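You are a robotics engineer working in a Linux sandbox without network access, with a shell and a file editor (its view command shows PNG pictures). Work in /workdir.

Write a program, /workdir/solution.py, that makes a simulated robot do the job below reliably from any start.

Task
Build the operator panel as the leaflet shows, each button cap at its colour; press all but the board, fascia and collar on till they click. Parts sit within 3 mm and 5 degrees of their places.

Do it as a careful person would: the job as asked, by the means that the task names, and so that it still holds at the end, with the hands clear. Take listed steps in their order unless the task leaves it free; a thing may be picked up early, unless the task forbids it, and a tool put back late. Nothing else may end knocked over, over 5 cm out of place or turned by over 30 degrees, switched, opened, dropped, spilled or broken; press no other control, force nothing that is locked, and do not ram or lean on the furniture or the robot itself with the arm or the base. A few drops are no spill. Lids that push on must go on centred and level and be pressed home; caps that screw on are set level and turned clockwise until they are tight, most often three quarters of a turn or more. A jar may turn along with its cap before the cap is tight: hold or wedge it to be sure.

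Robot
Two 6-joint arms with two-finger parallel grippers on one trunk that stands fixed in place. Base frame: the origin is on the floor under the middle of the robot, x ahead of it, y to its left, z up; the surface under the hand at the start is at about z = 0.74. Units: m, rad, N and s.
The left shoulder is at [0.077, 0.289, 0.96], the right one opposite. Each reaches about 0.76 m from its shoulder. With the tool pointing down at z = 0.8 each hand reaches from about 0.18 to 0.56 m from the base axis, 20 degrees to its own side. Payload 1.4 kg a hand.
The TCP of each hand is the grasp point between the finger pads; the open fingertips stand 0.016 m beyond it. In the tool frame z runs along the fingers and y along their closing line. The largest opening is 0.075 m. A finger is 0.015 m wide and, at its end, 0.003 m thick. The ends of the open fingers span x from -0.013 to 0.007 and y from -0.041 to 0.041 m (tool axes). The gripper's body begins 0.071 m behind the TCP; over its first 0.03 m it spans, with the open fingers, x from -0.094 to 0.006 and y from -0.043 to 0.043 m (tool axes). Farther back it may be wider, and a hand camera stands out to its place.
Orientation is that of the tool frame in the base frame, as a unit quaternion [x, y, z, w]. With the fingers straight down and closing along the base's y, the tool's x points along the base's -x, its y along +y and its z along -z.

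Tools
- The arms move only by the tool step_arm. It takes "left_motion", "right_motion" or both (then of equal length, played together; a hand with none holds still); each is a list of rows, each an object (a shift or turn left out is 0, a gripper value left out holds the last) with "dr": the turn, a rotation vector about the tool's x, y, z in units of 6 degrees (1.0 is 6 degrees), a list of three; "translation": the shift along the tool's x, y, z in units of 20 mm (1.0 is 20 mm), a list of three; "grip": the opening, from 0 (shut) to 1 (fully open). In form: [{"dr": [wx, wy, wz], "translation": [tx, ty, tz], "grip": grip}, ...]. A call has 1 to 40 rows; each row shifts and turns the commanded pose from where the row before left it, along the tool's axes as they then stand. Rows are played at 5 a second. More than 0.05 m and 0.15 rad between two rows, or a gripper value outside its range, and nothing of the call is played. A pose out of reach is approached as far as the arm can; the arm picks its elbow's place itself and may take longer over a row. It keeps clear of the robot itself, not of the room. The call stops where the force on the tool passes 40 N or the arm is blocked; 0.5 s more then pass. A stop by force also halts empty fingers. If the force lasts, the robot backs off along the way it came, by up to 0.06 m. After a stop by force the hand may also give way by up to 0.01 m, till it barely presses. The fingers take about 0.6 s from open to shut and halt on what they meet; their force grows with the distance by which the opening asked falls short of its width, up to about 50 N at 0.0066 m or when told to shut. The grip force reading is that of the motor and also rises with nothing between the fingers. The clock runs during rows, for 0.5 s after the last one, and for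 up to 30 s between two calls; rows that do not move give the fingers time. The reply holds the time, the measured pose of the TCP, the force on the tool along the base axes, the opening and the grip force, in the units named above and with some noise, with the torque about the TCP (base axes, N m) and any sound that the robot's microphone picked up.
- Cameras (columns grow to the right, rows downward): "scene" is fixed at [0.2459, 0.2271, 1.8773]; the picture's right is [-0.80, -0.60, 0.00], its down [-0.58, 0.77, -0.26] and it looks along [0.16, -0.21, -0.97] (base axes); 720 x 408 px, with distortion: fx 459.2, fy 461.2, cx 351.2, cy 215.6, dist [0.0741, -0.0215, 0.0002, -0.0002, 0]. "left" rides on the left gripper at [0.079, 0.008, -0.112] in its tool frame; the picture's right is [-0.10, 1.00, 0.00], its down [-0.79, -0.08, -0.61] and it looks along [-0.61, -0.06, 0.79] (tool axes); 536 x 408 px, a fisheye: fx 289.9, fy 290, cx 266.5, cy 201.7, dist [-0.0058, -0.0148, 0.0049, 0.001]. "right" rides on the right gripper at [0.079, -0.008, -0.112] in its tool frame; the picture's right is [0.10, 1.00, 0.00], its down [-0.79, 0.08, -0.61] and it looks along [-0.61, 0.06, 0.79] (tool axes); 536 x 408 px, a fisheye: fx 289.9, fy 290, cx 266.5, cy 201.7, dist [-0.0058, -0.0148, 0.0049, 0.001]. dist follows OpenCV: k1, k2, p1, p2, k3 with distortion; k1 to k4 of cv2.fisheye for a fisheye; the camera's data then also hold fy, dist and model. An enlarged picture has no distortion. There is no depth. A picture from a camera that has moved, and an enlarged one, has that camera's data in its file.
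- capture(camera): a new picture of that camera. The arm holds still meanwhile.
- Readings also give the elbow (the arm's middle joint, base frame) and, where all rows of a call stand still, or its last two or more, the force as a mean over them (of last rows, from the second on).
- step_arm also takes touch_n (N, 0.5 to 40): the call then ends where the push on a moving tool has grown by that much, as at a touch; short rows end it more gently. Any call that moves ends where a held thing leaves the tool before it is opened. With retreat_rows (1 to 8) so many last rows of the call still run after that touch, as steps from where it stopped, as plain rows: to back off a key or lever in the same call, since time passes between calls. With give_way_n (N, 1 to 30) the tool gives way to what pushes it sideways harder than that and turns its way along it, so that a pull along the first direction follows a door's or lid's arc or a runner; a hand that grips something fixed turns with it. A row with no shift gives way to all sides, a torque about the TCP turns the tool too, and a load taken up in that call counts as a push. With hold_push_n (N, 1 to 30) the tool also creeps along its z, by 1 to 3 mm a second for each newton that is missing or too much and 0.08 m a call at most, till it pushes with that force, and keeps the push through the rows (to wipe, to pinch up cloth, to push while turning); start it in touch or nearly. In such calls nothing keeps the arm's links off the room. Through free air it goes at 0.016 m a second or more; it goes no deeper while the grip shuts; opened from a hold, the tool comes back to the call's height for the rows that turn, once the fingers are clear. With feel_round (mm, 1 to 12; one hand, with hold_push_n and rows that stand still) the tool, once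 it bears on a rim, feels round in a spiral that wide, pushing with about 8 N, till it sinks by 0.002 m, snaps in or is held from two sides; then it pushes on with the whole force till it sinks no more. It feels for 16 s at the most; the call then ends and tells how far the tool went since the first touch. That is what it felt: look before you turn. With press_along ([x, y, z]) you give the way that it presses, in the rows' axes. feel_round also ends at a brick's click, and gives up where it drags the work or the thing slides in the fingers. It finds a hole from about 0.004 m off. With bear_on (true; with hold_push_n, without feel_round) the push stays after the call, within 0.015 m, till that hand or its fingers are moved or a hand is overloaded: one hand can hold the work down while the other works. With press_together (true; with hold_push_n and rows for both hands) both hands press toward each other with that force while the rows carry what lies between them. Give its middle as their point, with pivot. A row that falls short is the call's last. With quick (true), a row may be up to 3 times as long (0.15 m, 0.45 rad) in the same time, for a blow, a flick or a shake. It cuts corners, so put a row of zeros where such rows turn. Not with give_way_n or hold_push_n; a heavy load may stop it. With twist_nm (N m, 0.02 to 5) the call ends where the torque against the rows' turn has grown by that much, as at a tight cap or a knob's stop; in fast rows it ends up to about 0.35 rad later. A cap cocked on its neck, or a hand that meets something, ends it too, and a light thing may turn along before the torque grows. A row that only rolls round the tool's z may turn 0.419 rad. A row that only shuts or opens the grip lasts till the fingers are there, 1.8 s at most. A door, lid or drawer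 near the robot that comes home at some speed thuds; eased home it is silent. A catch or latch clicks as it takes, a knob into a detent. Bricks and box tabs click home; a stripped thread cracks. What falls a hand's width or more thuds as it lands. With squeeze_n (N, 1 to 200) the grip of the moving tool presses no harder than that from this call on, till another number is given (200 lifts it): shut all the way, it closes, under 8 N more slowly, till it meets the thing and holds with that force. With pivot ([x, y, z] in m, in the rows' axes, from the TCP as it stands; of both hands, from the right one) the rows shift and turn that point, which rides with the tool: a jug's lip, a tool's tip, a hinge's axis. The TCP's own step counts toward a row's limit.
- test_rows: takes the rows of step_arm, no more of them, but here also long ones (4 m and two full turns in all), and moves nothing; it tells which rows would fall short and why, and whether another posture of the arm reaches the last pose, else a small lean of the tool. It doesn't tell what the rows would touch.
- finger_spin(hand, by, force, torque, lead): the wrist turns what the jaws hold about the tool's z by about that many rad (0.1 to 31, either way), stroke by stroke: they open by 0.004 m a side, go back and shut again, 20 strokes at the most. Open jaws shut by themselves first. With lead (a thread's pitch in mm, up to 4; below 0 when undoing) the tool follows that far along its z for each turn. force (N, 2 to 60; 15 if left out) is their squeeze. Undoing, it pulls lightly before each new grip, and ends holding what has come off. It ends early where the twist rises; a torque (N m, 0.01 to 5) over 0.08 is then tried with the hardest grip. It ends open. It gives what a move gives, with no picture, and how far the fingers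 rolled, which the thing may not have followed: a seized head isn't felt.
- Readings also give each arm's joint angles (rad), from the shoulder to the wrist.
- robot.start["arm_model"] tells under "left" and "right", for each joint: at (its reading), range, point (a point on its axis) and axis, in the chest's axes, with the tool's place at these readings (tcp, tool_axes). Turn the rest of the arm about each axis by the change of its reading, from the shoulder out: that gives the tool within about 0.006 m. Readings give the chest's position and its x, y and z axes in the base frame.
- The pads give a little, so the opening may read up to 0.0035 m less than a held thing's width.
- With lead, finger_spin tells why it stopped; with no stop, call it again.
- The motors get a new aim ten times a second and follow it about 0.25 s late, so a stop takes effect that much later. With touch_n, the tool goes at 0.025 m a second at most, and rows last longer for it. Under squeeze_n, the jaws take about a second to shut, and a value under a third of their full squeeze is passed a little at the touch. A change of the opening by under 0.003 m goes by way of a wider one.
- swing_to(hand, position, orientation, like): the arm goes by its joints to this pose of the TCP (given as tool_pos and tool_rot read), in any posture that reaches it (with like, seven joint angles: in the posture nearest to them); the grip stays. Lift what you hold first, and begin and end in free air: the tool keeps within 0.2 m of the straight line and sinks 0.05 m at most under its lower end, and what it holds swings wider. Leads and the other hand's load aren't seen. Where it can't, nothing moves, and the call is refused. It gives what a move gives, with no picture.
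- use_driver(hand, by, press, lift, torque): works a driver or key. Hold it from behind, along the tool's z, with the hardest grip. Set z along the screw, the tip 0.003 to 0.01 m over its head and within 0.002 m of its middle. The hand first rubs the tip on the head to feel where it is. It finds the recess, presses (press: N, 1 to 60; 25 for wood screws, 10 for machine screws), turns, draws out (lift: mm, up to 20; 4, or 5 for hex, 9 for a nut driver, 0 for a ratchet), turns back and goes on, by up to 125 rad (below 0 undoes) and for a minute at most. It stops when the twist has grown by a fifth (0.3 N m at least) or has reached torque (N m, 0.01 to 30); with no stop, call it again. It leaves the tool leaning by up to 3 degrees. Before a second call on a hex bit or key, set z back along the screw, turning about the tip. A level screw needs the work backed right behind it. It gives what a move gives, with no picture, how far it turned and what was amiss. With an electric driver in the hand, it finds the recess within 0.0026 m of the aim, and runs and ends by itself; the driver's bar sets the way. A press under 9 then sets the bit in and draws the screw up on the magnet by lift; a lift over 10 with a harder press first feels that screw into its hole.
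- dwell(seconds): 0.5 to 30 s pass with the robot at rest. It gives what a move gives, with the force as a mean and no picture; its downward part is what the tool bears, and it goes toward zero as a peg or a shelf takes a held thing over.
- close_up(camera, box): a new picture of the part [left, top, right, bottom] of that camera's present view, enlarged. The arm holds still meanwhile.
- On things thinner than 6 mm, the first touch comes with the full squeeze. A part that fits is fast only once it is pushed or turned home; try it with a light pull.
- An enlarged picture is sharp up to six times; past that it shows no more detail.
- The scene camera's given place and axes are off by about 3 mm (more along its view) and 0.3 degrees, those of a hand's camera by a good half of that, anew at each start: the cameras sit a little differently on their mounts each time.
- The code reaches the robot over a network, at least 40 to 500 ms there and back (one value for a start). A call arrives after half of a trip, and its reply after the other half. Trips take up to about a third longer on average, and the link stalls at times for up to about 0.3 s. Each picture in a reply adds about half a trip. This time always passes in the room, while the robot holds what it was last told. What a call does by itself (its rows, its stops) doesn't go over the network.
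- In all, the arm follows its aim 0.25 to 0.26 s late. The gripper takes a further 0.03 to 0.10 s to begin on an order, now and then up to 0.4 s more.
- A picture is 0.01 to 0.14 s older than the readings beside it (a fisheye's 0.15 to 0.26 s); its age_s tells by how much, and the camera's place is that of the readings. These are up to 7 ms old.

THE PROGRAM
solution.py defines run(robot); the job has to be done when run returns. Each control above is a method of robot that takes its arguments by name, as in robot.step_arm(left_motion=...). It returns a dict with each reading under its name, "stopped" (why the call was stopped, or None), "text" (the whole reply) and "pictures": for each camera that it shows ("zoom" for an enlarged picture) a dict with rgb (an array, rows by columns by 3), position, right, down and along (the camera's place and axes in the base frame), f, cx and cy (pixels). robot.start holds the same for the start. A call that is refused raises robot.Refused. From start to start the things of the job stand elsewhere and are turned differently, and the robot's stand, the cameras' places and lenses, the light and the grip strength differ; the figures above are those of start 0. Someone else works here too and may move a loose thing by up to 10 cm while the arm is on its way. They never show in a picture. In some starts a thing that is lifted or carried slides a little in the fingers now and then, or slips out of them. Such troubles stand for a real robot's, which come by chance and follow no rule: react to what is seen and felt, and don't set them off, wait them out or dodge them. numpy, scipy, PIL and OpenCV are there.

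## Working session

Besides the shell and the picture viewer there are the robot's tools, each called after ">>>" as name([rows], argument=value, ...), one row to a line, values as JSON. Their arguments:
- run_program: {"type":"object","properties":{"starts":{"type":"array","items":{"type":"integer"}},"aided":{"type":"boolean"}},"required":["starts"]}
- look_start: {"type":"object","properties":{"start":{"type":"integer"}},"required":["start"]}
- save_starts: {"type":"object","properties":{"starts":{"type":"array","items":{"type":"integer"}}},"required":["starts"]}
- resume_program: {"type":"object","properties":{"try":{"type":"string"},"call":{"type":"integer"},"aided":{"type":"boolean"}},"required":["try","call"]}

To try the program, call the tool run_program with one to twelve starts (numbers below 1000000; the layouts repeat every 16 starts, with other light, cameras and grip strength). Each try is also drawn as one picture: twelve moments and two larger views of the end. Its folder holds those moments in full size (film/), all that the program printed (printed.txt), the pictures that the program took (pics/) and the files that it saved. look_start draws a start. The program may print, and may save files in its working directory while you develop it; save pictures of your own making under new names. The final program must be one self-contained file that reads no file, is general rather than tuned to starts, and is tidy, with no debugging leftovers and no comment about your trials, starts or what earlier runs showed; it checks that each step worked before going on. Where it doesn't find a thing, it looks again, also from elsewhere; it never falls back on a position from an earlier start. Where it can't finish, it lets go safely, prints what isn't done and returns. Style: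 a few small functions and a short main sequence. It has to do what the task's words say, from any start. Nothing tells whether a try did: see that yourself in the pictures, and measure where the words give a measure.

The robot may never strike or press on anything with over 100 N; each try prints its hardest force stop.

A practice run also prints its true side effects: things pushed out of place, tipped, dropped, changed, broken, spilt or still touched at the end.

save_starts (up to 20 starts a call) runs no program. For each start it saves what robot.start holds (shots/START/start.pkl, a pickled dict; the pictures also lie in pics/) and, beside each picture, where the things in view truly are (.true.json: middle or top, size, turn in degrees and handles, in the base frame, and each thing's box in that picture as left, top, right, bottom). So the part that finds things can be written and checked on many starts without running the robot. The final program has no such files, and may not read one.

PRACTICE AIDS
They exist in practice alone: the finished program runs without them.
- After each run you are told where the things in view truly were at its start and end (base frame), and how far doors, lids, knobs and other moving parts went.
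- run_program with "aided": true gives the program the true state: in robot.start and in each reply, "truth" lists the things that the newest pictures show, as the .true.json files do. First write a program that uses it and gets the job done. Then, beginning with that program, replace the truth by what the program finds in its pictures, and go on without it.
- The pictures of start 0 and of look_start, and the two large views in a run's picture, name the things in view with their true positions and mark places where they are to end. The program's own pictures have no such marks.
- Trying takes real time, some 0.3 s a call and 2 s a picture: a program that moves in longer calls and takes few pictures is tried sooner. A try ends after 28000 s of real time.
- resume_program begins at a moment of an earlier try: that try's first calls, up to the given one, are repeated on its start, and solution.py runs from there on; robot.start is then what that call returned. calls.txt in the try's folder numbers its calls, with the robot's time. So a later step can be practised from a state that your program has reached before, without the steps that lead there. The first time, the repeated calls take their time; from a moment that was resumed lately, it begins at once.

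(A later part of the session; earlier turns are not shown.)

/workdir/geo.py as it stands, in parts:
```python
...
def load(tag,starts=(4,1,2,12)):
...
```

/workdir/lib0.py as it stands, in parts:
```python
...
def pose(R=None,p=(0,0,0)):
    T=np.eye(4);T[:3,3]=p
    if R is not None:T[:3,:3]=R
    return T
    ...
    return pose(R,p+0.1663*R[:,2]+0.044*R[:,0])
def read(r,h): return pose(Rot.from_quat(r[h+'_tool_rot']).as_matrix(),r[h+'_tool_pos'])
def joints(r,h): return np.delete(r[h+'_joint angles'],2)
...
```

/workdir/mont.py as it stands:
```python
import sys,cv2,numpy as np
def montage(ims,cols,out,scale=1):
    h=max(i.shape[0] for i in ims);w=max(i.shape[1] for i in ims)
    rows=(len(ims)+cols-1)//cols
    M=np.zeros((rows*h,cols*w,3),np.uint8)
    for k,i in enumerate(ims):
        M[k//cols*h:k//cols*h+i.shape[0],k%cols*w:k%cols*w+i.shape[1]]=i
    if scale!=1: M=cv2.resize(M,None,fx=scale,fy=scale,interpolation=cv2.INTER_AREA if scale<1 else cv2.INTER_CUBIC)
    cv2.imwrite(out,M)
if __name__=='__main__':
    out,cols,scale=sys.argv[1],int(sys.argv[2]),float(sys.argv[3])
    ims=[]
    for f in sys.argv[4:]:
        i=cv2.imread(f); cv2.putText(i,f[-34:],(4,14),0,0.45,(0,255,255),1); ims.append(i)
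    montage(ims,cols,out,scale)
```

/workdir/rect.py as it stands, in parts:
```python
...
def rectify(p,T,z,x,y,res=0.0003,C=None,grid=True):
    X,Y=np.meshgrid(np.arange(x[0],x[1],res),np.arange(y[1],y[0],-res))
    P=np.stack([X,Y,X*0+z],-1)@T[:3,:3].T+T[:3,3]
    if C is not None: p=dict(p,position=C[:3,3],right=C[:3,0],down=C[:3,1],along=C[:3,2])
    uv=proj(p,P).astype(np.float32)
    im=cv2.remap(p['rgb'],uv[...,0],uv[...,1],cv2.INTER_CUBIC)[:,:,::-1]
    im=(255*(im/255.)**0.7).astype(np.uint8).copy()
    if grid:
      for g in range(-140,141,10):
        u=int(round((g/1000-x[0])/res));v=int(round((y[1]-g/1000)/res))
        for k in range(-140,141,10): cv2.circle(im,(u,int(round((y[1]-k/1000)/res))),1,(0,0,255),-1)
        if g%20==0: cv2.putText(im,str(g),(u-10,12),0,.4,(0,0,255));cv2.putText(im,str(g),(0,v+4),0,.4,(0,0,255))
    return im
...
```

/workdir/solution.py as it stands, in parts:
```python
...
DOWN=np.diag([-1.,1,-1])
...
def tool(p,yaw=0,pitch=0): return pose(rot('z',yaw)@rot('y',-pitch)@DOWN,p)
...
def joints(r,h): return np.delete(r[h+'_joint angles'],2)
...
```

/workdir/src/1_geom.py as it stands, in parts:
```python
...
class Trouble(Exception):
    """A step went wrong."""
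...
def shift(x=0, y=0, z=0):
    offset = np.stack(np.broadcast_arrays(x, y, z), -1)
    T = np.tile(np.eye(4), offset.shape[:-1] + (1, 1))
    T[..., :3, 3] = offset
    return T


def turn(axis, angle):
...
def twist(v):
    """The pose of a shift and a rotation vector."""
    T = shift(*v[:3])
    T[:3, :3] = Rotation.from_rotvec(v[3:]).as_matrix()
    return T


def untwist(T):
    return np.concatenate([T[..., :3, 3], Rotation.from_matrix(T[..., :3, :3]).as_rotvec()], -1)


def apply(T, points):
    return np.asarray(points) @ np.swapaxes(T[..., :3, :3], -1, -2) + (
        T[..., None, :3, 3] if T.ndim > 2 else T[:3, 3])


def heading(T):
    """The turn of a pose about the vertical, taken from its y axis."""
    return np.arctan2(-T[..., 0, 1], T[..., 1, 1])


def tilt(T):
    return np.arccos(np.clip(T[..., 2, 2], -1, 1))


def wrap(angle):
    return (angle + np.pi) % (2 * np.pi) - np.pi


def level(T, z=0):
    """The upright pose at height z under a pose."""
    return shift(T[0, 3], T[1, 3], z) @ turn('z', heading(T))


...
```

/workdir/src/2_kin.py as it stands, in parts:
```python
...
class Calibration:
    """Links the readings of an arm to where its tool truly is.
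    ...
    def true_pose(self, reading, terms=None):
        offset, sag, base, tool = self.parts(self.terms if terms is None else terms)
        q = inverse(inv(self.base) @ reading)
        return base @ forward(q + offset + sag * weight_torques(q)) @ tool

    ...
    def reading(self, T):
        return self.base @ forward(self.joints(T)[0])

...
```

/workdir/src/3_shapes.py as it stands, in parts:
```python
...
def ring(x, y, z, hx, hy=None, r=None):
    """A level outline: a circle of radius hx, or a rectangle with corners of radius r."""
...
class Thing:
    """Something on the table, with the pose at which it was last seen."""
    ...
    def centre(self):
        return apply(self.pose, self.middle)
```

```bash
cd /workdir; cat > src/4_vision.py <<'E'

# ---------------------------------------------------------------- pictures

BENCH = np.array([100, 155, 200])
HUES = {'red': (-20, 12), 'orange': (12, 35), 'yellow': (35, 70), 'green': (90, 175),
        'blue': (219, 255)}
FINGER = np.array([[x, y, z] for x, z, thick in (
    (3, 16, 1.8), (-3, 16, 1.8), (6.4, 12, 2.3), (-7.5, 11, 2.4), (6.5, 0, 4), (-18, 0, 4),
    (6.5, -11, 6), (-30, -11, 6)) for y in (0, thick)])
FINGER_ROOT = np.array([[x, y, z] for x, z, thick in (
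    (6.5, -11, 6), (-30, -11, 6), (6.5, -66, 32), (-100, -56, 24)) for y in (0, thick)])
PALM = np.array([[x, y, z] for x in (10, -108) for y in (-75, 75) for z in (-58, -110)])


def both_fingers(points, width):
    return [(points + [0, width / 2, 0]) * [1, side, 1] for side in (1, -1)]


def picture_pose(picture):
    axes = np.c_[picture['right'], picture['down'], picture['along']]
    return twist(np.r_[np.multiply(picture['position'], 1000) - TABLE,
                       Rotation.from_matrix(axes).as_rotvec()])


def hidden(points, eye, boxes):
    """Tells for each point and box whether the box lies between the point and the eye."""
    ray = eye - points
    start = points + ray / norm(ray, axis=1, keepdims=True)
    crossings = (boxes - start[:, None, None]) / (ray[:, None, None] + 1e-9)
    enter, leave = crossings.min(2).max(-1), crossings.max(2).min(-1)
    return (enter < leave) & (leave > 0) & (enter < 1)


class View:
    """A close-up from a hand camera, with the camera's true pose."""

    def __init__(self, picture, camera, tool, width):
        self.rgb, self.camera, self.tool = picture['rgb'], camera, tool
        self.f, self.c = picture['f'], np.array([picture['cx'], picture['cy']])
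        self.smooth = cv2.GaussianBlur(self.rgb.astype(np.float32), (0, 0), 0.8)
        self.eye, self.from_world = camera[:3, 3], inv(camera)
        hand = [PALM, *both_fingers(FINGER, width), *both_fingers(FINGER_ROOT, width)]
        self.hand = self.cover([apply(tool, points) for points in hand], 3 + self.f / 130)

    def depth(self, points):
        return apply(self.from_world, points)[..., 2]

    def pixels(self, points):
        local = apply(self.from_world, points)
        return self.c + self.f * local[..., :2] / np.maximum(local[..., 2:], 1)

    def ground(self, pixels, z):
        """Where the rays through some pixels meet the height z."""
        flat = (pixels - self.c) / self.f
        rays = np.concatenate([flat, np.ones_like(flat[..., :1])], -1) @ self.camera[:3, :3].T
        return self.eye + rays * (z - self.eye[2]) / np.minimum(rays[..., 2:], -1e-3)

    def cover(self, hulls, margin=0):
        """A mask of what some convex bodies cover."""
        mask = np.zeros(self.rgb.shape[:2], np.uint8)
        for points in hulls:
            outline = cv2.convexHull(np.clip(self.pixels(points), -9999, 9999).round().astype(np.int32))
            cv2.fillConvexPoly(mask, outline, 1)
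            if margin:
                cv2.polylines(mask, [outline], True, 1, int(2 * margin))
        return mask > 0

    def at(self, image, pixels):
        u, v = np.float32(pixels[..., 0]), np.float32(pixels[..., 1])
        return cv2.remap(image, u, v, cv2.INTER_LINEAR, borderMode=cv2.BORDER_REPLICATE)

    def clear(self, pixels):
        """Tells which pixels are in the picture and not on the hand."""
        good = ((pixels > 3) & (pixels < np.array(self.hand.shape[::-1]) - 4)).all(-1)
        good[good] = ~self.hand[tuple(pixels[good].astype(int).T[::-1])]
        return good

    def bench_gain(self):
        """The gains that bring the table top to its usual colour."""
        hue, saturation, _ = cv2.split(cv2.cvtColor(self.smooth, cv2.COLOR_RGB2HSV))
        bench = (abs(hue - 205) < 15) & (abs(saturation - 0.5) < 0.2)
        return BENCH / np.median(self.smooth[bench], 0) if bench.mean() > 0.1 else np.ones(3)

    def colours(self, gain):
        """A mask for each colour name."""
        hue, saturation, value = cv2.split(cv2.cvtColor(np.float32(self.smooth * gain), cv2.COLOR_RGB2HSV))
        hue = np.where(hue > 330, hue - 360, hue)
        masks = {name: (hue >= low) & (hue < high) & (saturation > 0.33) & (value > 35)
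                 for name, (low, high) in HUES.items()}
        masks['bench'] = (hue > 192) & (hue < 219) & (saturation > 0.32) & (value > 55)
        rest = ~np.any(list(masks.values()), 0)
        masks['black'], masks['white'] = rest & (value < 95), rest & (value >= 95)
        return {name: mask & ~self.hand for name, mask in masks.items()}

    def outline(self, pieces, T, others=()):
        """Points on the outlines of a shape at pose T that can be seen, with normals and shades."""
        found = []
        for index, (points, shade, _) in enumerate(pieces):
            world = apply(T, points)
            depth = self.depth(world)
            if shade is UNSEEN or depth.min() < 10:
                continue
            pixels = self.pixels(world)
            i = cv2.convexHull(np.float32(pixels), returnPoints=False).ravel()
            j = np.roll(i, -1)
            side = pixels[j] - pixels[i]
            length = norm(side, axis=1) + 1e-9
            ends = np.cumsum(length)
            count = int(np.clip(ends[-1] / 6, 12, 220))
            along = (np.arange(count) + 0.5) * ends[-1] / count
            k = np.searchsorted(ends, along)
            t = 1 - (ends[k] - along) / length[k]
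            t = (t * depth[i[k]] / (t * depth[i[k]] + (1 - t) * depth[j[k]]))[:, None]
            found.append(np.c_[points[i[k]] * (1 - t) + points[j[k]] * t,
                               side[k, ::-1] * [1, -1] / length[k, None],
                               np.full((count, 2), (shade, index))])
        found = np.vstack(found + [np.zeros((0, 7))])
        found = found[self.clear(self.pixels(apply(T, found[:, :3])))]
        solid = np.flatnonzero([piece[2] for piece in pieces])
        boxes = np.array([[points.min(0), points.max(0)] for points, _, _ in pieces])[solid]
        behind = hidden(found[:, :3], apply(inv(T), self.eye), boxes)
        found = found[~(behind & (found[:, 6:] != solid)).any(1)]
        for other in others:
            local = inv(other.pose)
            found = found[~hidden(apply(local @ T, found[:, :3]), apply(local, self.eye), other.boxes).any(1)]
        return found[:, :3], found[:, 3:5], found[:, 5]

    def edges(self, pixels, normals, shades, reach):
        """The way along each normal to the nearest good edge, and how much that edge counts."""
        steps = np.arange(-reach - 1.5, reach + 1.6, 0.5)
        across = pixels[:, None] + normals[:, None] * steps[:, None]
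        along = (normals[:, ::-1] * [1, -1])[:, None]
        profile = sum(self.at(self.smooth, across + k * along) for k in (-1, 0, 1)) / 3
        change = profile[:, 4:] - profile[:, :-4]
        size = norm(change, axis=2) * (change.sum(2) * shades[:, None] <= 0)
        before, middle, after = size[:, :-2], size[:, 1:-1], size[:, 2:]
        strength = middle * np.sqrt(70 / (profile[:, 3:-3].mean(2) + 5))
        score = ((middle >= before) & (middle > after)) * strength / (strength + 25)
        k = (score * np.exp(-0.72 * (steps[3:-3] / reach) ** 2)).argmax(1)
        a, b, c, strength, score = (m[np.arange(len(k)), k] for m in (before, middle, after, strength, score))
        way = steps[3:-3][k] + 0.25 * (a - c) / np.minimum(a - 2 * b + c, -1e-6)
        good = (score > 0) & (strength > 5)
        return way * good, good * strength / (strength + 12)

    def fit(self, pieces, T, spread, others=(), axes=None, prior=None, reaches=(10, 6, 4, 3, 2)):
        """Moves a shape onto the picture's edges.

        The shape is expected at the prior pose, within spread along and about the given axes.
        Returns its pose, the share of its outline that was found, and the pose's covariance.
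        """
        prior = T if prior is None else prior
        axes = prior if axes is None else axes
        stiffness = np.diag(1 / np.square(spread))
        for reach in reaches:
            points, normals, shades = self.outline(pieces, T, others)
            if len(points) < 10:
                return prior, 0, inv(stiffness)
            pixels = self.pixels(apply(T, points))
            way, worth = self.edges(pixels, normals, shades, reach)
            goals = pixels + normals * way[:, None]
            for scale in (reach / 2, reach / 3, reach / 4):
                world = apply(T, points)
                pixels = self.pixels(world)
                miss = ((goals - pixels) * normals).sum(1)
                weight = worth / (1 + (miss / scale) ** 2) ** 2 * 60 / len(points)
                slope = np.c_[self.f * normals, -((pixels - self.c) * normals).sum(1)]
                slope = slope / self.depth(world)[:, None] @ (self.from_world @ axes)[:3, :3]
                slope = np.c_[slope, np.cross(apply(inv(axes), world), slope)]
                normal = slope.T @ (slope * weight[:, None]) + stiffness
                pull = slope.T @ (weight * miss) - stiffness @ untwist(inv(axes) @ T @ inv(prior) @ axes)
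                T = axes @ twist(np.linalg.solve(normal, pull)) @ inv(axes) @ T
        return T, np.mean((worth > 0) & (abs(miss) < 1.2)), inv(normal)

    def search(self, pieces, guesses, span, others=()):
        """Slides a shape over the picture, from each guess; returns the pose that matches best."""
        blurred = cv2.GaussianBlur(self.smooth, (0, 0), 1.5)
        slope = cv2.Sobel(blurred, -1, 1, 0) + 1j * cv2.Sobel(blurred, -1, 0, 1)
        slope = np.take_along_axis(slope, abs(slope).argmax(2)[..., None], 2)[..., 0]
        field = slope ** 2 / (abs(slope) + 1e-6) / (abs(slope) + 25) * ~self.hand
        field = np.float32(np.dstack([field.real, field.imag]))
        best = (-1, guesses[0])
        for T in guesses:
            points, normals, _ = self.outline(pieces, T, others)
            if len(points) < 10:
                continue
            keep = slice(None, None, 1 + len(points) // 300)
            world, (nx, ny) = apply(T, points[keep]), normals[keep].T
            middle = world.mean(0)
            most = min(span * self.f / self.depth(middle), 80)
            moves = np.mgrid[-most:most:2.5, -most:most:2.5].reshape(2, -1).T
            seen = self.at(field, self.pixels(world) + moves[:, None])
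            scores = (seen * np.c_[nx * nx - ny * ny, 2 * nx * ny]).sum(2).mean(1)
            if scores.max() > best[0]:
                moved = self.ground(self.pixels(middle) + moves[scores.argmax()], middle[2])
                best = (scores.max(), shift(*(moved - middle)) @ T)
        return best[1]


def blobs(mask, least):
    """The connected patches of a mask, as arrays of pixels, largest first."""
    opened = cv2.morphologyEx(np.uint8(mask), cv2.MORPH_OPEN, np.ones((3, 3), np.uint8))
    _, labels, stats, _ = cv2.connectedComponentsWithStats(opened)
    order = [k for k in np.argsort(-stats[:, 4]) if k and stats[k, 4] >= least]
    return [np.argwhere(labels == k)[:, ::-1].astype(float) for k in order]


def rectangle(view, blob, z):
    """The pose on the table, length and width of the rectangle round a blob at height z."""
    (x, y), (a, b), angle = cv2.minAreaRect(np.float32(view.ground(blob, z)[:, :2]))
    return shift(x, y) @ turn('z', (angle + 90 * (b > a)) * DEG), max(a, b), min(a, b)

E
cat > dv.py <<'E'
# development helpers (offline)
import glob,pickle,sys,json
for _f in sorted(glob.glob('/workdir/src/[0-9]*.py')): exec(compile(open(_f).read(),_f,'exec'))
from mont import montage
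np.set_printoptions(precision=2,suppress=True,linewidth=190)
def readpose(r,h):
    T=shift(*(np.multiply(r[h+'_tool_pos'],1000)-TABLE));T[:3,:3]=Rotation.from_quat(r[h+'_tool_rot']).as_matrix();return T
PAL=dict(red=(0,0,255),orange=(0,128,255),yellow=(0,255,255),green=(0,200,0),blue=(255,0,0),bench=(200,170,130),black=(40,40,40),white=(255,255,255))
def labels(v,gain=None):
    im=np.zeros_like(v.rgb)
    for k,m in v.colours(v.bench_gain() if gain is None else gain).items(): im[m]=PAL[k]
    return im
def overlay(v,items,scale=1,text='',im=None):
    im=cv2.resize(v.rgb[:,:,::-1].copy(),None,fx=scale,fy=scale) if im is None else im
    for pieces,T,*others in items:
        P,n,sh=v.outline(pieces,T,*others)
        if len(P)<2: continue
        uv=v.pixels(apply(T,P));way,w=v.edges(uv,n,sh,2)
        for u,e,ww in zip(uv,way,w): cv2.circle(im,tuple(np.round(((u+.5)*scale-.5)*16).astype(int)),14,(0,255,0) if abs(e)<1.2 and ww>0 else(0,0,255),-1,cv2.LINE_AA,4)
    for i,t in enumerate(text.split('\n')): cv2.putText(im,t,(4,16+18*i),0,.55,(0,0,0),3);cv2.putText(im,t,(4,16+18*i),0,.55,(0,255,255),1)
    return im
def oldview(p): return View(p,picture_pose(p),readpose(p['r'],p['cam']),p['r'][p['cam']+'_width']*1000)
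E
python - <<'E'
from dv import *
ims=[]
for s in range(16):
    d=pickle.load(open(glob.glob(f'runs/00[67]_start{s}/data.pkl')[0],'rb'))
    v=oldview(d['pics'][(4,7)[s%2]]);ims.append(labels(v)[:420]);print(s,v.bench_gain(),end=' ')
montage(ims,4,'v/a.png',0.85)
E
```

```text
0 [0.96 1.09 1.16] 1 [1.06 1.18 1.27] 2 [0.89 1.01 1.09] 3 [0.85 0.96 1.04] 4 [0.97 1.15 1.28] 5 [0.94 1.04 1.12] 6 [1.   1.1  1.15] 7 [0.99 1.16 1.3 ] 8 [0.94 1.04 1.09] 9 [0.81 0.9  0.97] 10 [1.14 1.23 1.27] 11 [0.87 0.99 1.09] 12 [0.87 1.   1.06] 13 [0.98 1.06 1.12] 14 [0.95 1.08 1.18] 15 [0.91 1.01 1.07] 
```

View /workdir/v/a.png

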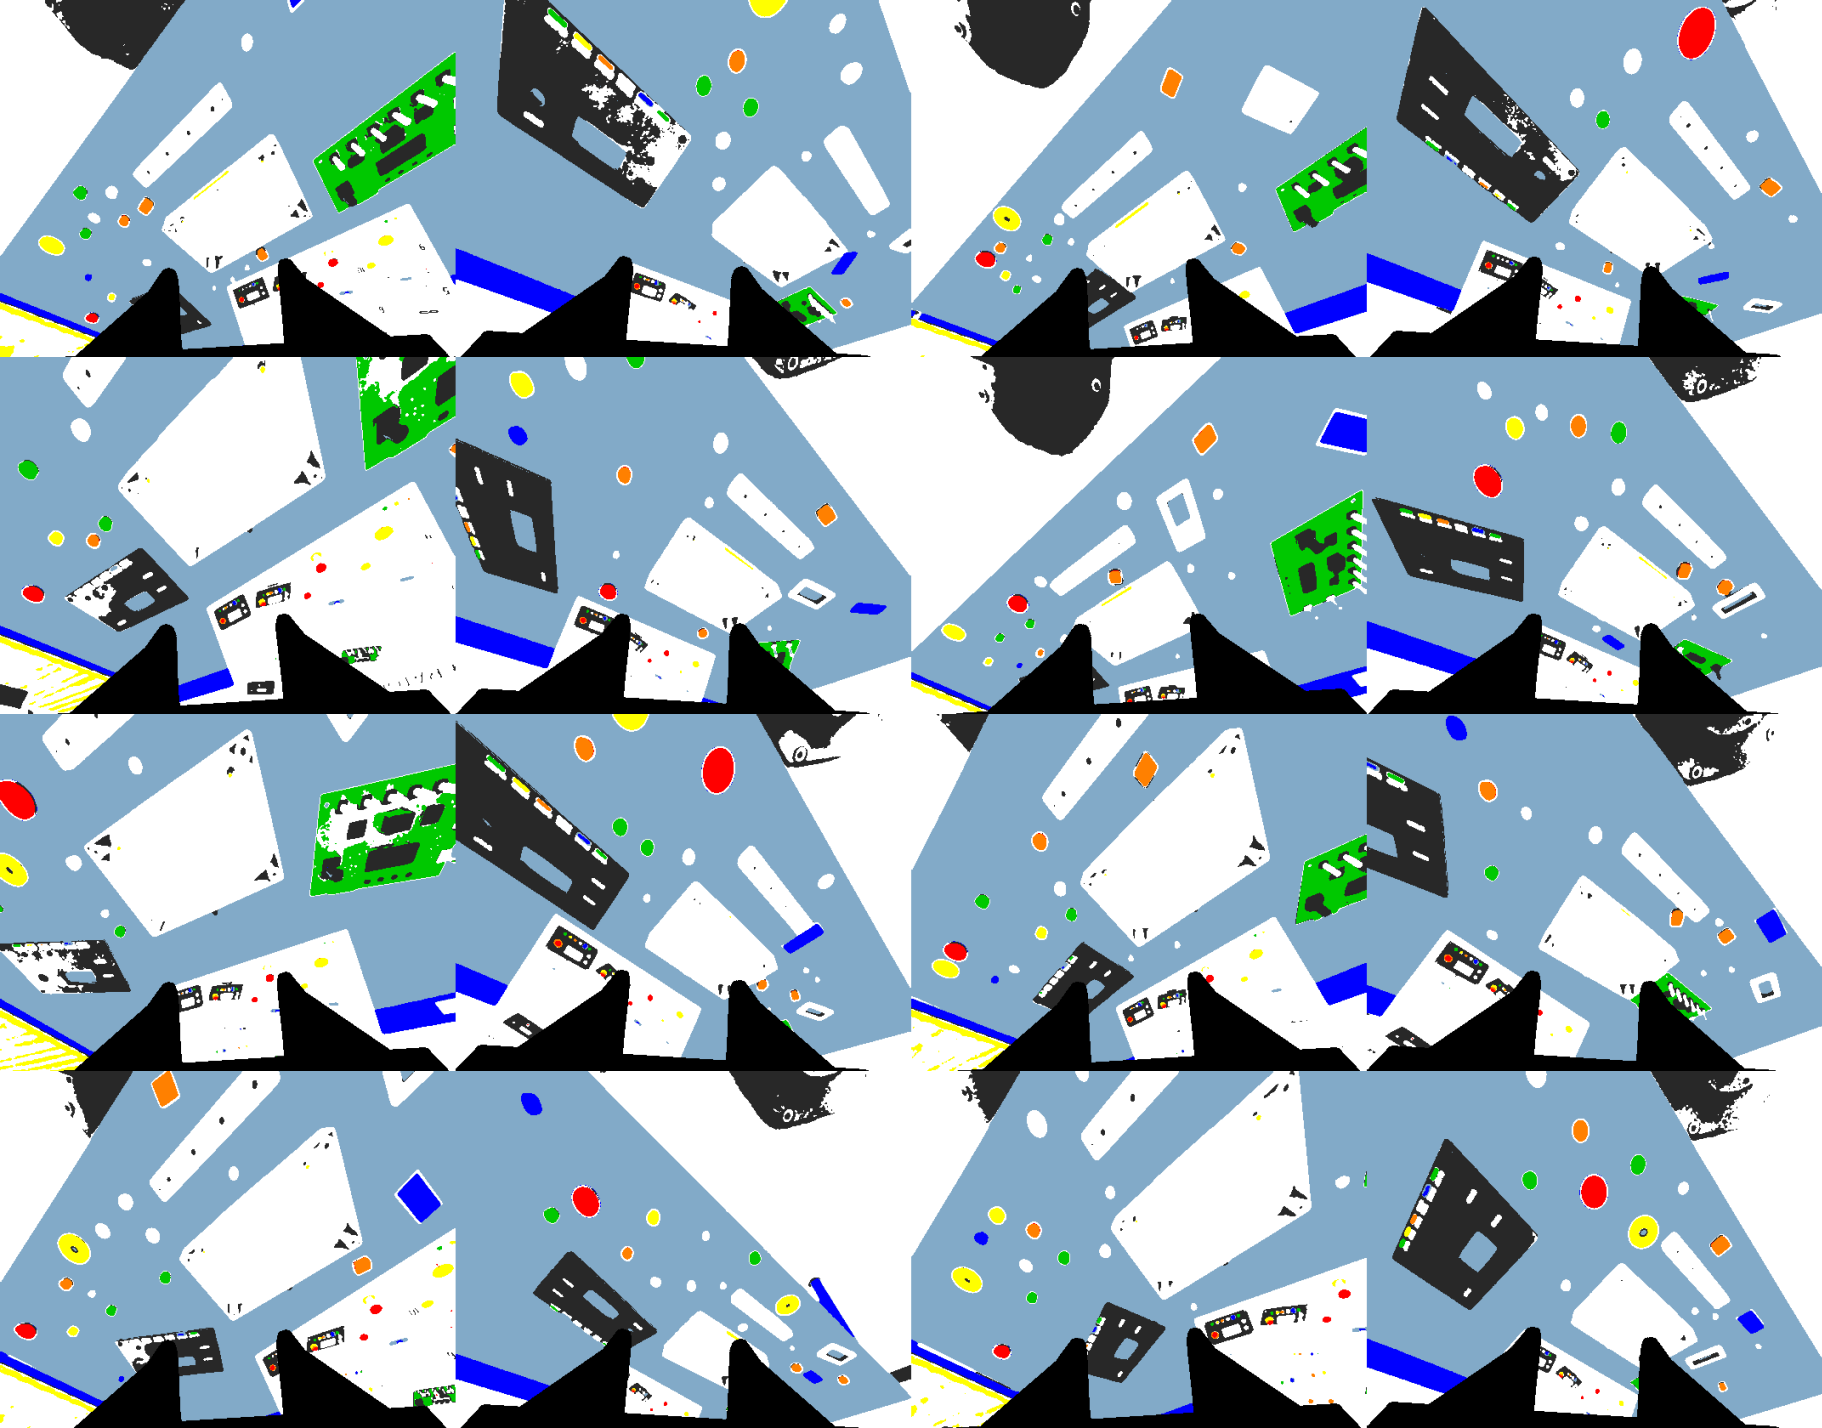

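```bash
cd /workdir; sed -i 's/BENCH = np.array(\[100, 155, 200\])/BENCH = np.array([105, 150, 183])/; s/(value < 95), rest \& (value >= 95)/(value < 110), rest \& (value >= 110)/; s/(saturation > 0.32) \& (value > 55)/(saturation > 0.28) \& (value > 50)/' src/4_vision.py
cat > t1.py <<'E'
from dv import *
import time
ims=[]
for s in range(16):
  d=pickle.load(open(glob.glob(f'runs/00[67]_start{s}/data.pkl')[0],'rb'))
  out=[]
  for k in (4,7,5,6):
    v=oldview(d['pics'][k]);m=v.colours(v.bench_gain());best=(0,None);t0=time.time()
    for b in blobs(m['white'],1500):
        T,L,W=rectangle(v,b,19)
        if not(200<L<360 and 120<W<260): continue
        if T[0,1]<0: T=T@turn('z',np.pi)
        T=v.search(SHAPES['housing'],[T@turn('z',a*DEG) for a in(-6,-3,0,3,6)],20)
        T,q,cov=v.fit(SHAPES['housing'],T,(30,30,25,.06,.06,.1),reaches=(14,10,8,6,4,3,2))
        if q>best[0]:best=(q,T)
    q,T=best
    out.append('%.2f'%q+(' %s %.0f t%.1f'%(T[:3,3].round(),heading(T)/DEG,tilt(T)/DEG) if q else ''))
    if q and s%4==0 and k in(4,7): ims.append(overlay(v,[(SHAPES['housing'],T)],text='%d %.2f'%(s,q))[:400])
  print(s,' | '.join(out))
montage(ims,3,'v/a.png')
E
time python t1.py
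```

```text
0 0.99 [521.  46.   5.] -89 t1.0 | 0.88 [529.  63.  15.] -89 t3.2 | 0.35 [854. 179. -17.] -19 t5.2 | 0.00
1 1.00 [405. 138.   2.] -88 t2.5 | 0.83 [435. 156.  10.] -93 t2.2 | 0.95 [402. 151.  -1.] -87 t2.2 | 0.83 [434. 146.   2.] -93 t2.8
2 0.94 [574.  36.  16.] -88 t3.2 | 0.78 [559.  41.  -5.] -90 t0.9 | 0.00 | 0.00
3 0.98 [471.  42.   9.] -88 t2.0 | 0.97 [467.  55.   5.] -91 t1.7 | 0.00 | 0.28 [418.  73.   7.] -132 t2.2
4 0.99 [400. 115.  -0.] -92 t4.6 | 0.88 [405.  88.  -8.] -87 t1.9 | 0.90 [399. 122. -12.] -92 t4.9 | 0.79 [406. 100. -15.] -87 t1.7
5 0.98 [504.  58.  -3.] -92 t1.8 | 0.93 [496.  36. -13.] -89 t3.8 | 0.00 | 0.00
6 0.46 [612. -52.   3.] -90 t0.7 | 0.91 [575. -12.   5.] -93 t0.8 | 0.00 | 0.00
7 0.95 [508.  36.   3.] -92 t2.0 | 0.93 [510.  51.   2.] -89 t1.5 | 0.00 | 0.00
8 0.98 [450.  72.  16.] -92 t6.9 | 0.95 [414.  95.  -2.] -88 t0.8 | 0.99 [449.  69.  18.] -91 t7.6 | 0.00
9 0.98 [528.  48.  10.] -88 t2.2 | 0.93 [515.  47.   1.] -95 t3.1 | 0.00 | 0.38 [ 784. -213.    6.] -14 t0.7
10 0.99 [457. 134.   4.] -88 t2.8 | 0.94 [442. 154.   5.] -86 t1.0 | 0.32 [775. 212.  -3.] -169 t2.6 | 0.30 [416. 137. -19.] -52 t4.1
11 0.98 [516.  -3.   4.] -88 t2.0 | 0.94 [525.  22.  15.] -90 t3.3 | 0.00 | 0.00
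12 0.99 [483. 132.  13.] -89 t4.0 | 0.93 [490. 180.  35.] -92 t5.7 | 0.00 | 0.00
13 0.94 [613. 133.   2.] -90 t2.4 | 0.86 [620. 156.   9.] -91 t1.6 | 0.00 | 0.00
14 0.99 [474. 184.   6.] -89 t3.0 | 0.95 [464. 199.   4.] -91 t1.2 | 0.96 [468. 184.   8.] -89 t2.9 | 0.00
15 0.97 [529.  97.   9.] -91 t2.1 | 0.94 [531.  99.  18.] -94 t2.5 | 0.30 [814. 181.   4.] -11 t3.1 | 0.00
real	0m5.561s
user	0m5.223s
sys	0m0.348s
```

```bash
cd /workdir; cat > src/5_arm.py <<'E'

# ---------------------------------------------------------------- arms

OPEN = 75
FISHEYE = np.array([536, 408])


def sweep(base, start, end, step):
    """Poses from start to end, the wrist going round the arm's base and the tool turning evenly."""
    ends = []
    for T in (start, end):
        x, y, z = (inv(base) @ T @ WRIST)[:3, 3]
        yaw, roll, lean = Rotation.from_matrix((T @ DOWN)[:3, :3]).as_euler('ZXY')
        ends.append(np.array([np.arctan2(y, x), np.hypot(x, y), z, wrap(yaw - np.arctan2(y, x)), roll, lean]))

    def poses(count):
        a, r, z, yaw, roll, lean = np.linspace(*ends, count + 1).T
        return (base @ turn('z', a) @ shift(r, 0, z) @ turn('z', yaw) @ turn('x', roll)
                @ turn('y', lean) @ DOWN @ inv(WRIST))

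    trial = poses(16)
    moves = untwist(inv(trial[:-1]) @ trial[1:])
    longest = max(norm(moves[:, :3], axis=1).max() / step, norm(moves[:, 3:], axis=1).max() / 0.13)
    return poses(int(16 * longest) + 1)[1:]


class Arm:
    """One arm, moved by true poses of its tool."""

    def __init__(self, robot, side):
        self.robot, self.side = robot, side
        self.calibration = Calibration(side)
        self.base = self.calibration.base
        self.take(robot.start)
        self.picture = robot.start['pictures'][side]
        self.given_mount = inv(self.reading) @ picture_pose(self.picture)
        self.mount = self.given_mount
        self.gain = np.ones(3)

    def take(self, reply):
        side = self.side
        self.reading = twist(np.r_[np.multiply(reply[side + '_tool_pos'], 1000) - TABLE,
                                   Rotation.from_quat(reply[side + '_tool_rot']).as_rotvec()])
        self.width = reply[side + '_width'] * 1000
        self.force = np.array(reply.get(side + '_mean force', reply[side + '_wrist_force']))
        self.reply = reply

    @property
    def pose(self):
        return self.calibration.true_pose(self.reading)

    def step(self, rows, **options):
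        self.take(self.robot.step_arm(**{self.side + '_motion': rows}, **options))

    def rows(self, poses):
        """The rows that lead from where the tool is through some poses."""
        readings = np.concatenate([[self.reading], self.calibration.reading(np.array(poses))])
        moves = untwist(inv(readings[:-1]) @ readings[1:])
        return [{'translation': list(move[:3] / 20), 'dr': list(move[3:] / (6 * DEG))} for move in moves]

    def path(self, stations, step):
        starts = [self.pose, *stations[:-1]]
        return np.concatenate([sweep(self.base, a, b, step) for a, b in zip(starts, stations)])

    def go(self, *stations, step=40, width=None):
        """Moves through some poses in free air, step millimetres a row at the most."""
        rows = self.rows(self.path(stations, step)) + [{}]
        if width is not None:
            rows[0]['grip'] = min(width / OPEN, 1)
        for first in range(0, len(rows), 40):
            self.step(rows[first:first + 40])
            if self.reply['stopped']:
                raise Trouble(f"the {self.side} arm was stopped: {self.reply['stopped']}")

    def station(self, inward, radius, z, pitch):
        """A pose by its bearing from the arm's base, in degrees toward the other arm."""
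        bearing = inward * DEG * (1 if self.side == 'right' else -1)
        point = apply(self.base @ turn('z', bearing), [radius, 0, 0])
        return aim((*point[:2], z), bearing, pitch * DEG)

    def fisheye(self, points, tool):
        """Where points lie in the camera's whole picture when the tool is at some pose."""
        local = apply(inv(tool @ self.mount), points)
        off = norm(local[..., :2], axis=-1, keepdims=True) + 1e-9
        return (local[..., :2] / off * np.arctan2(off, local[..., 2:]) * self.picture['f']
                + [self.picture['cx'], self.picture['cy']])

    def close_up(self, box):
        picture = self.robot.close_up(camera=self.side, box=[int(edge) for edge in box])['pictures']['zoom']
        self.reading = picture_pose(picture) @ inv(self.given_mount)
        return View(picture, self.pose @ self.mount, self.pose, self.width)

    def look(self, points, margin=10):
        """A close-up of some points and a margin round them."""
        padded = np.concatenate([np.atleast_2d(points) + way for way in np.r_[np.eye(3), -np.eye(3)] * margin])
        pixels = np.clip(self.fisheye(padded, self.pose), 0, FISHEYE)
        half = np.maximum(np.ptp(pixels, axis=0) / 2, 45)
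        middle = np.clip((pixels.min(0) + pixels.max(0)) / 2, half, FISHEYE - half)
        return self.close_up([*(middle - half), *(middle + half)])

    def learn(self, view, seen, covariance, home):
        """Improves the calibration with a landmark that was seen at one pose and is at another."""
        self.calibration.learn(self.reading, inv(view.tool) @ seen, home, covariance)

E
cat > src/6_survey.py <<'E'

# ---------------------------------------------------------------- finding things

WIDE = (100, 15, 436, 260)
RESTING = np.array([20, 20, 4, 0.012, 0.012, 0.3])
UNCALIBRATED = np.array([30, 30, 25, 0.06, 0.06, 0.1])


def park(arm):
    arm.go(arm.station(-45, 250, 260, 0))


def housing_in(view, gain):
    """The pose of the housing in a wide view, or None."""
    for blob in blobs(view.colours(gain)['white'], 1500):
        T, length, width = rectangle(view, blob, 19)
        if 200 < length < 360 and 120 < width < 260:
            T = T @ turn('z', np.pi * (T[0, 1] < 0))
            T = view.search(SHAPES['housing'], T @ turn('z', np.arange(-6, 7, 3) * DEG), 20)
            T, quality, covariance = view.fit(SHAPES['housing'], T, UNCALIBRATED, reaches=(14, 10, 8, 6, 4, 3, 2))
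            if quality > 0.7:
                return T, covariance
    return None


def find_housing(arm, housing):
    """Looks for the housing. Its first sighting fixes its pose for both arms."""
    for station in ((30, 370, 300, 15), (30, 410, 300, 25), (40, 300, 270, 5), (45, 400, 300, 25),
                    (15, 370, 300, 20), (55, 340, 300, 15)):
        arm.go(arm.station(*station))
        view = arm.close_up((70, 10, 466, 290))
        arm.gain = view.bench_gain()
        found = housing_in(view, arm.gain)
        if found:
            housing = housing or Thing('housing', level(found[0]))
            arm.learn(view, *found, housing.pose)
            return housing
    raise Trouble('the housing was not found')


def varied_views(arm, housing, count):
    """Poses that show the housing, in postures as unlike each other as can be."""
    grid = np.mgrid[0:65:8, 200:560:40, 130:300:50, -45:46:15, -10:51:12].reshape(5, -1)
    inward, radius, z, swivel, pitch = grid
    bearing = inward * DEG * (1 if arm.side == 'right' else -1)
    poses = (shift(*BASES[arm.side][:2]) @ turn('z', bearing) @ shift(radius, 0, z)
             @ turn('z', swivel * DEG) @ turn('y', -pitch * DEG) @ DOWN)
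    q, room = arm.calibration.joints(poses)
    pixels = arm.fisheye(apply(housing.pose, ring(0, 0, 30, 110, 65)), poses)
    good = ((room > 0.15) & ((pixels > (40, 15)) & (pixels < (496, 300))).all((1, 2))
            & (pixels[..., 1].mean(1) < 200) & (norm(poses[:, :3, 3] - housing.centre(), axis=1) < 290)
            & (poses[:, 0, 3] < housing.centre()[0]))
    poses, q = poses[good], q[good]
    distance = norm(q - arm.calibration.joints(arm.pose)[0], axis=1)
    chosen = []
    for _ in range(min(count, len(poses))):
        chosen.append(distance.argmax())
        distance = np.minimum(distance, norm(q - q[chosen[-1]], axis=1))
    return poses[sorted(chosen, key=lambda k: q[k, 5])]


def calibrate(arm, housing):
    for pose in varied_views(arm, housing, 8):
        arm.go(pose)
        view = arm.look(apply(housing.pose, housing.points), 15)
        T = view.search(housing.pieces, housing.pose @ turn('z', np.arange(-3, 4, 1.5) * DEG), 25)
        T, quality, covariance = view.fit(housing.pieces, T, UNCALIBRATED, reaches=(14, 10, 8, 6, 4, 3, 2))
        if quality > 0.7:
            arm.learn(view, T, covariance, housing.pose)
    if len(arm.calibration.sights) < 5:
        raise Trouble(f'the {arm.side} arm could not be calibrated')

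E
cat > hooks.py <<'E'

# ==== development hooks (never part of the final program)
import pickle, time, sys, traceback
np.set_printoptions(precision=2, suppress=True, linewidth=190)
class Rec:
    def __init__(s, robot):
        s._r = robot; s.start = robot.start; s.Refused = robot.Refused; s.n = 0; s.t0 = time.time(); s.views = []; s.fits = []; s.calls = []; s.tag = ''; s.last = robot.start; s.wait = 0
    def __getattr__(s, name):
        def call(**k):
            t = time.time(); r = getattr(s._r, name)(**k); s.wait += time.time() - t; s.n += 1; s.last = r
            s.calls.append((s.n, name, k, {a: b for a, b in r.items() if a != 'pictures'}))
            return r
        return call
    def save(s, **more):
        pickle.dump(dict(views=s.views, fits=s.fits, calls=s.calls, start=s.start, **more), open('rec.pkl', 'wb'))
REC = None
_close_up = Arm.close_up
def _cu(self, box):
    v = _close_up(self, box); v.n = REC.n
    REC.views.append(dict(n=REC.n, side=self.side, f=v.f, cx=v.c[0], cy=v.c[1], camera=v.camera, tool=v.tool, width=self.width, reading=self.reading, tag=REC.tag, gain=self.gain, caller=sys._getframe(1).f_code.co_name + '<' + sys._getframe(2).f_code.co_name))
    return v
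Arm.close_up = _cu
_fit = View.fit
def _f(self, pieces, T, spread, others=(), **k):
    out = _fit(self, pieces, T, spread, others, **k)
    kind = next((a for a, b in SHAPES.items() if b is pieces), None)
    REC.fits.append(dict(n=getattr(self, 'n', -1), kind=kind, pieces=None if kind else pieces, T0=T, spread=spread, others=[(o.kind, o.pose) for o in others], k=k, T=out[0], q=out[1], cov=out[2], caller=sys._getframe(1).f_code.co_name))
    return out
View.fit = _f
def dump(x): return [(t.kind, t.colour, t.pose) for t in x]
def run(robot):
    global REC
    REC = Rec(robot); REC.more = {}
    try: experiment(REC)
    except Exception: traceback.print_exc(file=sys.stdout)
    REC.save(**REC.more); print('calls', REC.n, 'real %.0f wait %.0f' % (time.time() - REC.t0, REC.wait))
E
cat > build.py <<'E'
import sys,glob
src=''.join(open(f).read() for f in sorted(glob.glob('/workdir/src/[0-9]*.py')))
if len(sys.argv)>1: src+=open('/workdir/hooks.py').read()+open(sys.argv[1]).read()
open('/workdir/solution.py','w').write(src.rstrip()+'\n');compile(src,'s','exec');print(src.count('\n'),'lines')
E
mkdir -p x; cat > x/e1.py <<'E'
def experiment(R):
    arms=[Arm(R,s) for s in BASES];housing=None
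    for a in arms: park(a)
    seen=[]
    for a in arms:
        housing=find_housing(a,housing);calibrate(a,housing)
        print(a.side,len(a.calibration.sights),np.array([np.r_[untwist(h@a.calibration.true_pose(r)@s)]*[1,1,1,57,57,57] for r,s,h,w in a.calibration.sights]).std(0))
        spots=[]
        for st in((40,390,300,15),(5,390,300,15),(-25,390,300,15),(-25,230,260,0),(5,230,260,0),(45,230,260,0)):
            a.go(a.station(*st));R.tag='wide';v=a.close_up(WIDE);m=v.colours(a.gain)
            if st[0]==5: R.tag='fingers';a.look(apply(a.pose,np.vstack(both_fingers(FINGER,75))[np.vstack(both_fingers(FINGER,75))[:,2]>-5]),4)
            for b in blobs(~m['bench']&~v.hand,30):
                T,L,W=rectangle(v,b,10);p=T[:3,3]
                if not v.clear(np.concatenate([b+d for d in([2,0],[-2,0],[0,2],[0,-2])])).all() or L>220: continue
                R.tag='zoom';a.look(p+[0,0,10],L*.5+14);REC.views[-1]['spot']=(T,L,W)
                spots.append((p,L))
        # close, low views
        done=[]
        for p,L in spots:
            if L>110 or any(norm(p-d)<15 for d in done+seen): continue
            d=p-a.base[:3,3];r=np.hypot(d[0],d[1])
            if not 330<r<600 or p[1]*(1 if a.side=='left' else -1)<-60 or p[0]>housing.pose[0,3]+30: continue
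            done.append(p);yaw=np.arctan2(d[1],d[0])
            for pitch,dy in ((25,-.25),(42,.25)):
                T=aim(p+[0,0,20],yaw+dy,pitch*DEG)@shift(0,0,-0)
                T=shift(0,0,0)@T@shift(z=-95/np.cos(pitch*DEG))
                if a.calibration.joints(T)[1]<.05: continue
                a.go(T);R.tag='near';a.look(p+[0,0,10],L*.5+8);REC.views[-1]['spot']=(shift(*p),L,L)
        seen+=done
        a.go(a.station(10,330,260,10));park(a)
    R.more=dict(housing=housing.pose,terms={a.side:a.calibration.terms for a in arms},sights={a.side:a.calibration.sights for a in arms},mount={a.side:a.mount for a in arms})
E
python build.py x/e1.py; python - <<'E'
from dv import *
class R: pass
for s in (4,13,6):
  R.start=pickle.load(open(f'shots/{s}/start.pkl','rb'))
  for side in BASES:
    a=Arm(R,side);H=Thing('housing',shift(*{4:(410,90),13:(620,120),6:(590,-20)}[s])@turn('z',-np.pi/2))
    P=varied_views(a,H,8);print(s,side,len(P));
    if s==13: print((a.calibration.joints(P)[0]/DEG).round(),P[:,:3,3].round().tolist())
print([a.calibration.joints(a.station(*st))[1].round(2) for st in ((30, 370, 300, 15), (30, 410, 300, 25), (40, 300, 270, 5), (45, 400, 300, 25),(15, 370, 300, 20), (55, 340, 300, 15),(40,390,300,15),(5,230,260,0),(-45,250,260,0))])
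E
```

```text
740 lines
4 left 8
4 right 8
13 left 8
[[ -5.  50.  46.  65. -19. -45.]
 [  9.  37.  89.  18. -38. -41.]
 [-21.   9. 110.  39. -14. -30.]
 [ -6.   3. 140.  -5. -30. -29.]
 [-14.  -0. 145. -12.  16.  14.]
 [-18.  36.  88.  19.  10.  14.]
 [-43.  50.  46.  65.  19.  45.]
 [-46.   8. 132.   8.  41.  46.]] [[575.0, 228.0, 180.0], [580.0, 300.0, 130.0], [389.0, 154.0, 180.0], [406.0, 201.0, 130.0], [416.0, 250.0, 130.0], [560.0, 157.0, 130.0], [458.0, -34.0, 180.0], [365.0, 109.0, 130.0]]
13 right 8
[[ 54.  40.  68.  46. -28. -44.]
 [ 58.  30. 102.  14. -39. -42.]
 [ 34.  50.  35.  72. -13. -29.]
 [ 36.  16. 126. -10. -15. -13.]
 [ 40.  32.  83.  27.   0.   0.]
 [ 32.  18. 121.  -2.  28.  27.]
 [ 15.  37.  89.  18.  38.  41.]
 [ 29.  50.  58.  53.  19.  45.]] [[408.0, 86.0, 180.0], [381.0, 57.0, 130.0], [501.0, -24.0, 230.0], [433.0, -67.0, 130.0], [458.0, 34.0, 180.0], [397.0, -17.0, 130.0], [535.0, -88.0, 130.0], [501.0, -24.0, 130.0]]
6 left 8
6 right 8
[np.float64(0.16), np.float64(0.38), np.float64(0.16), np.float64(0.39), np.float64(0.29), np.float64(0.2), np.float64(0.12), np.float64(0.14), np.float64(0.14)]
```

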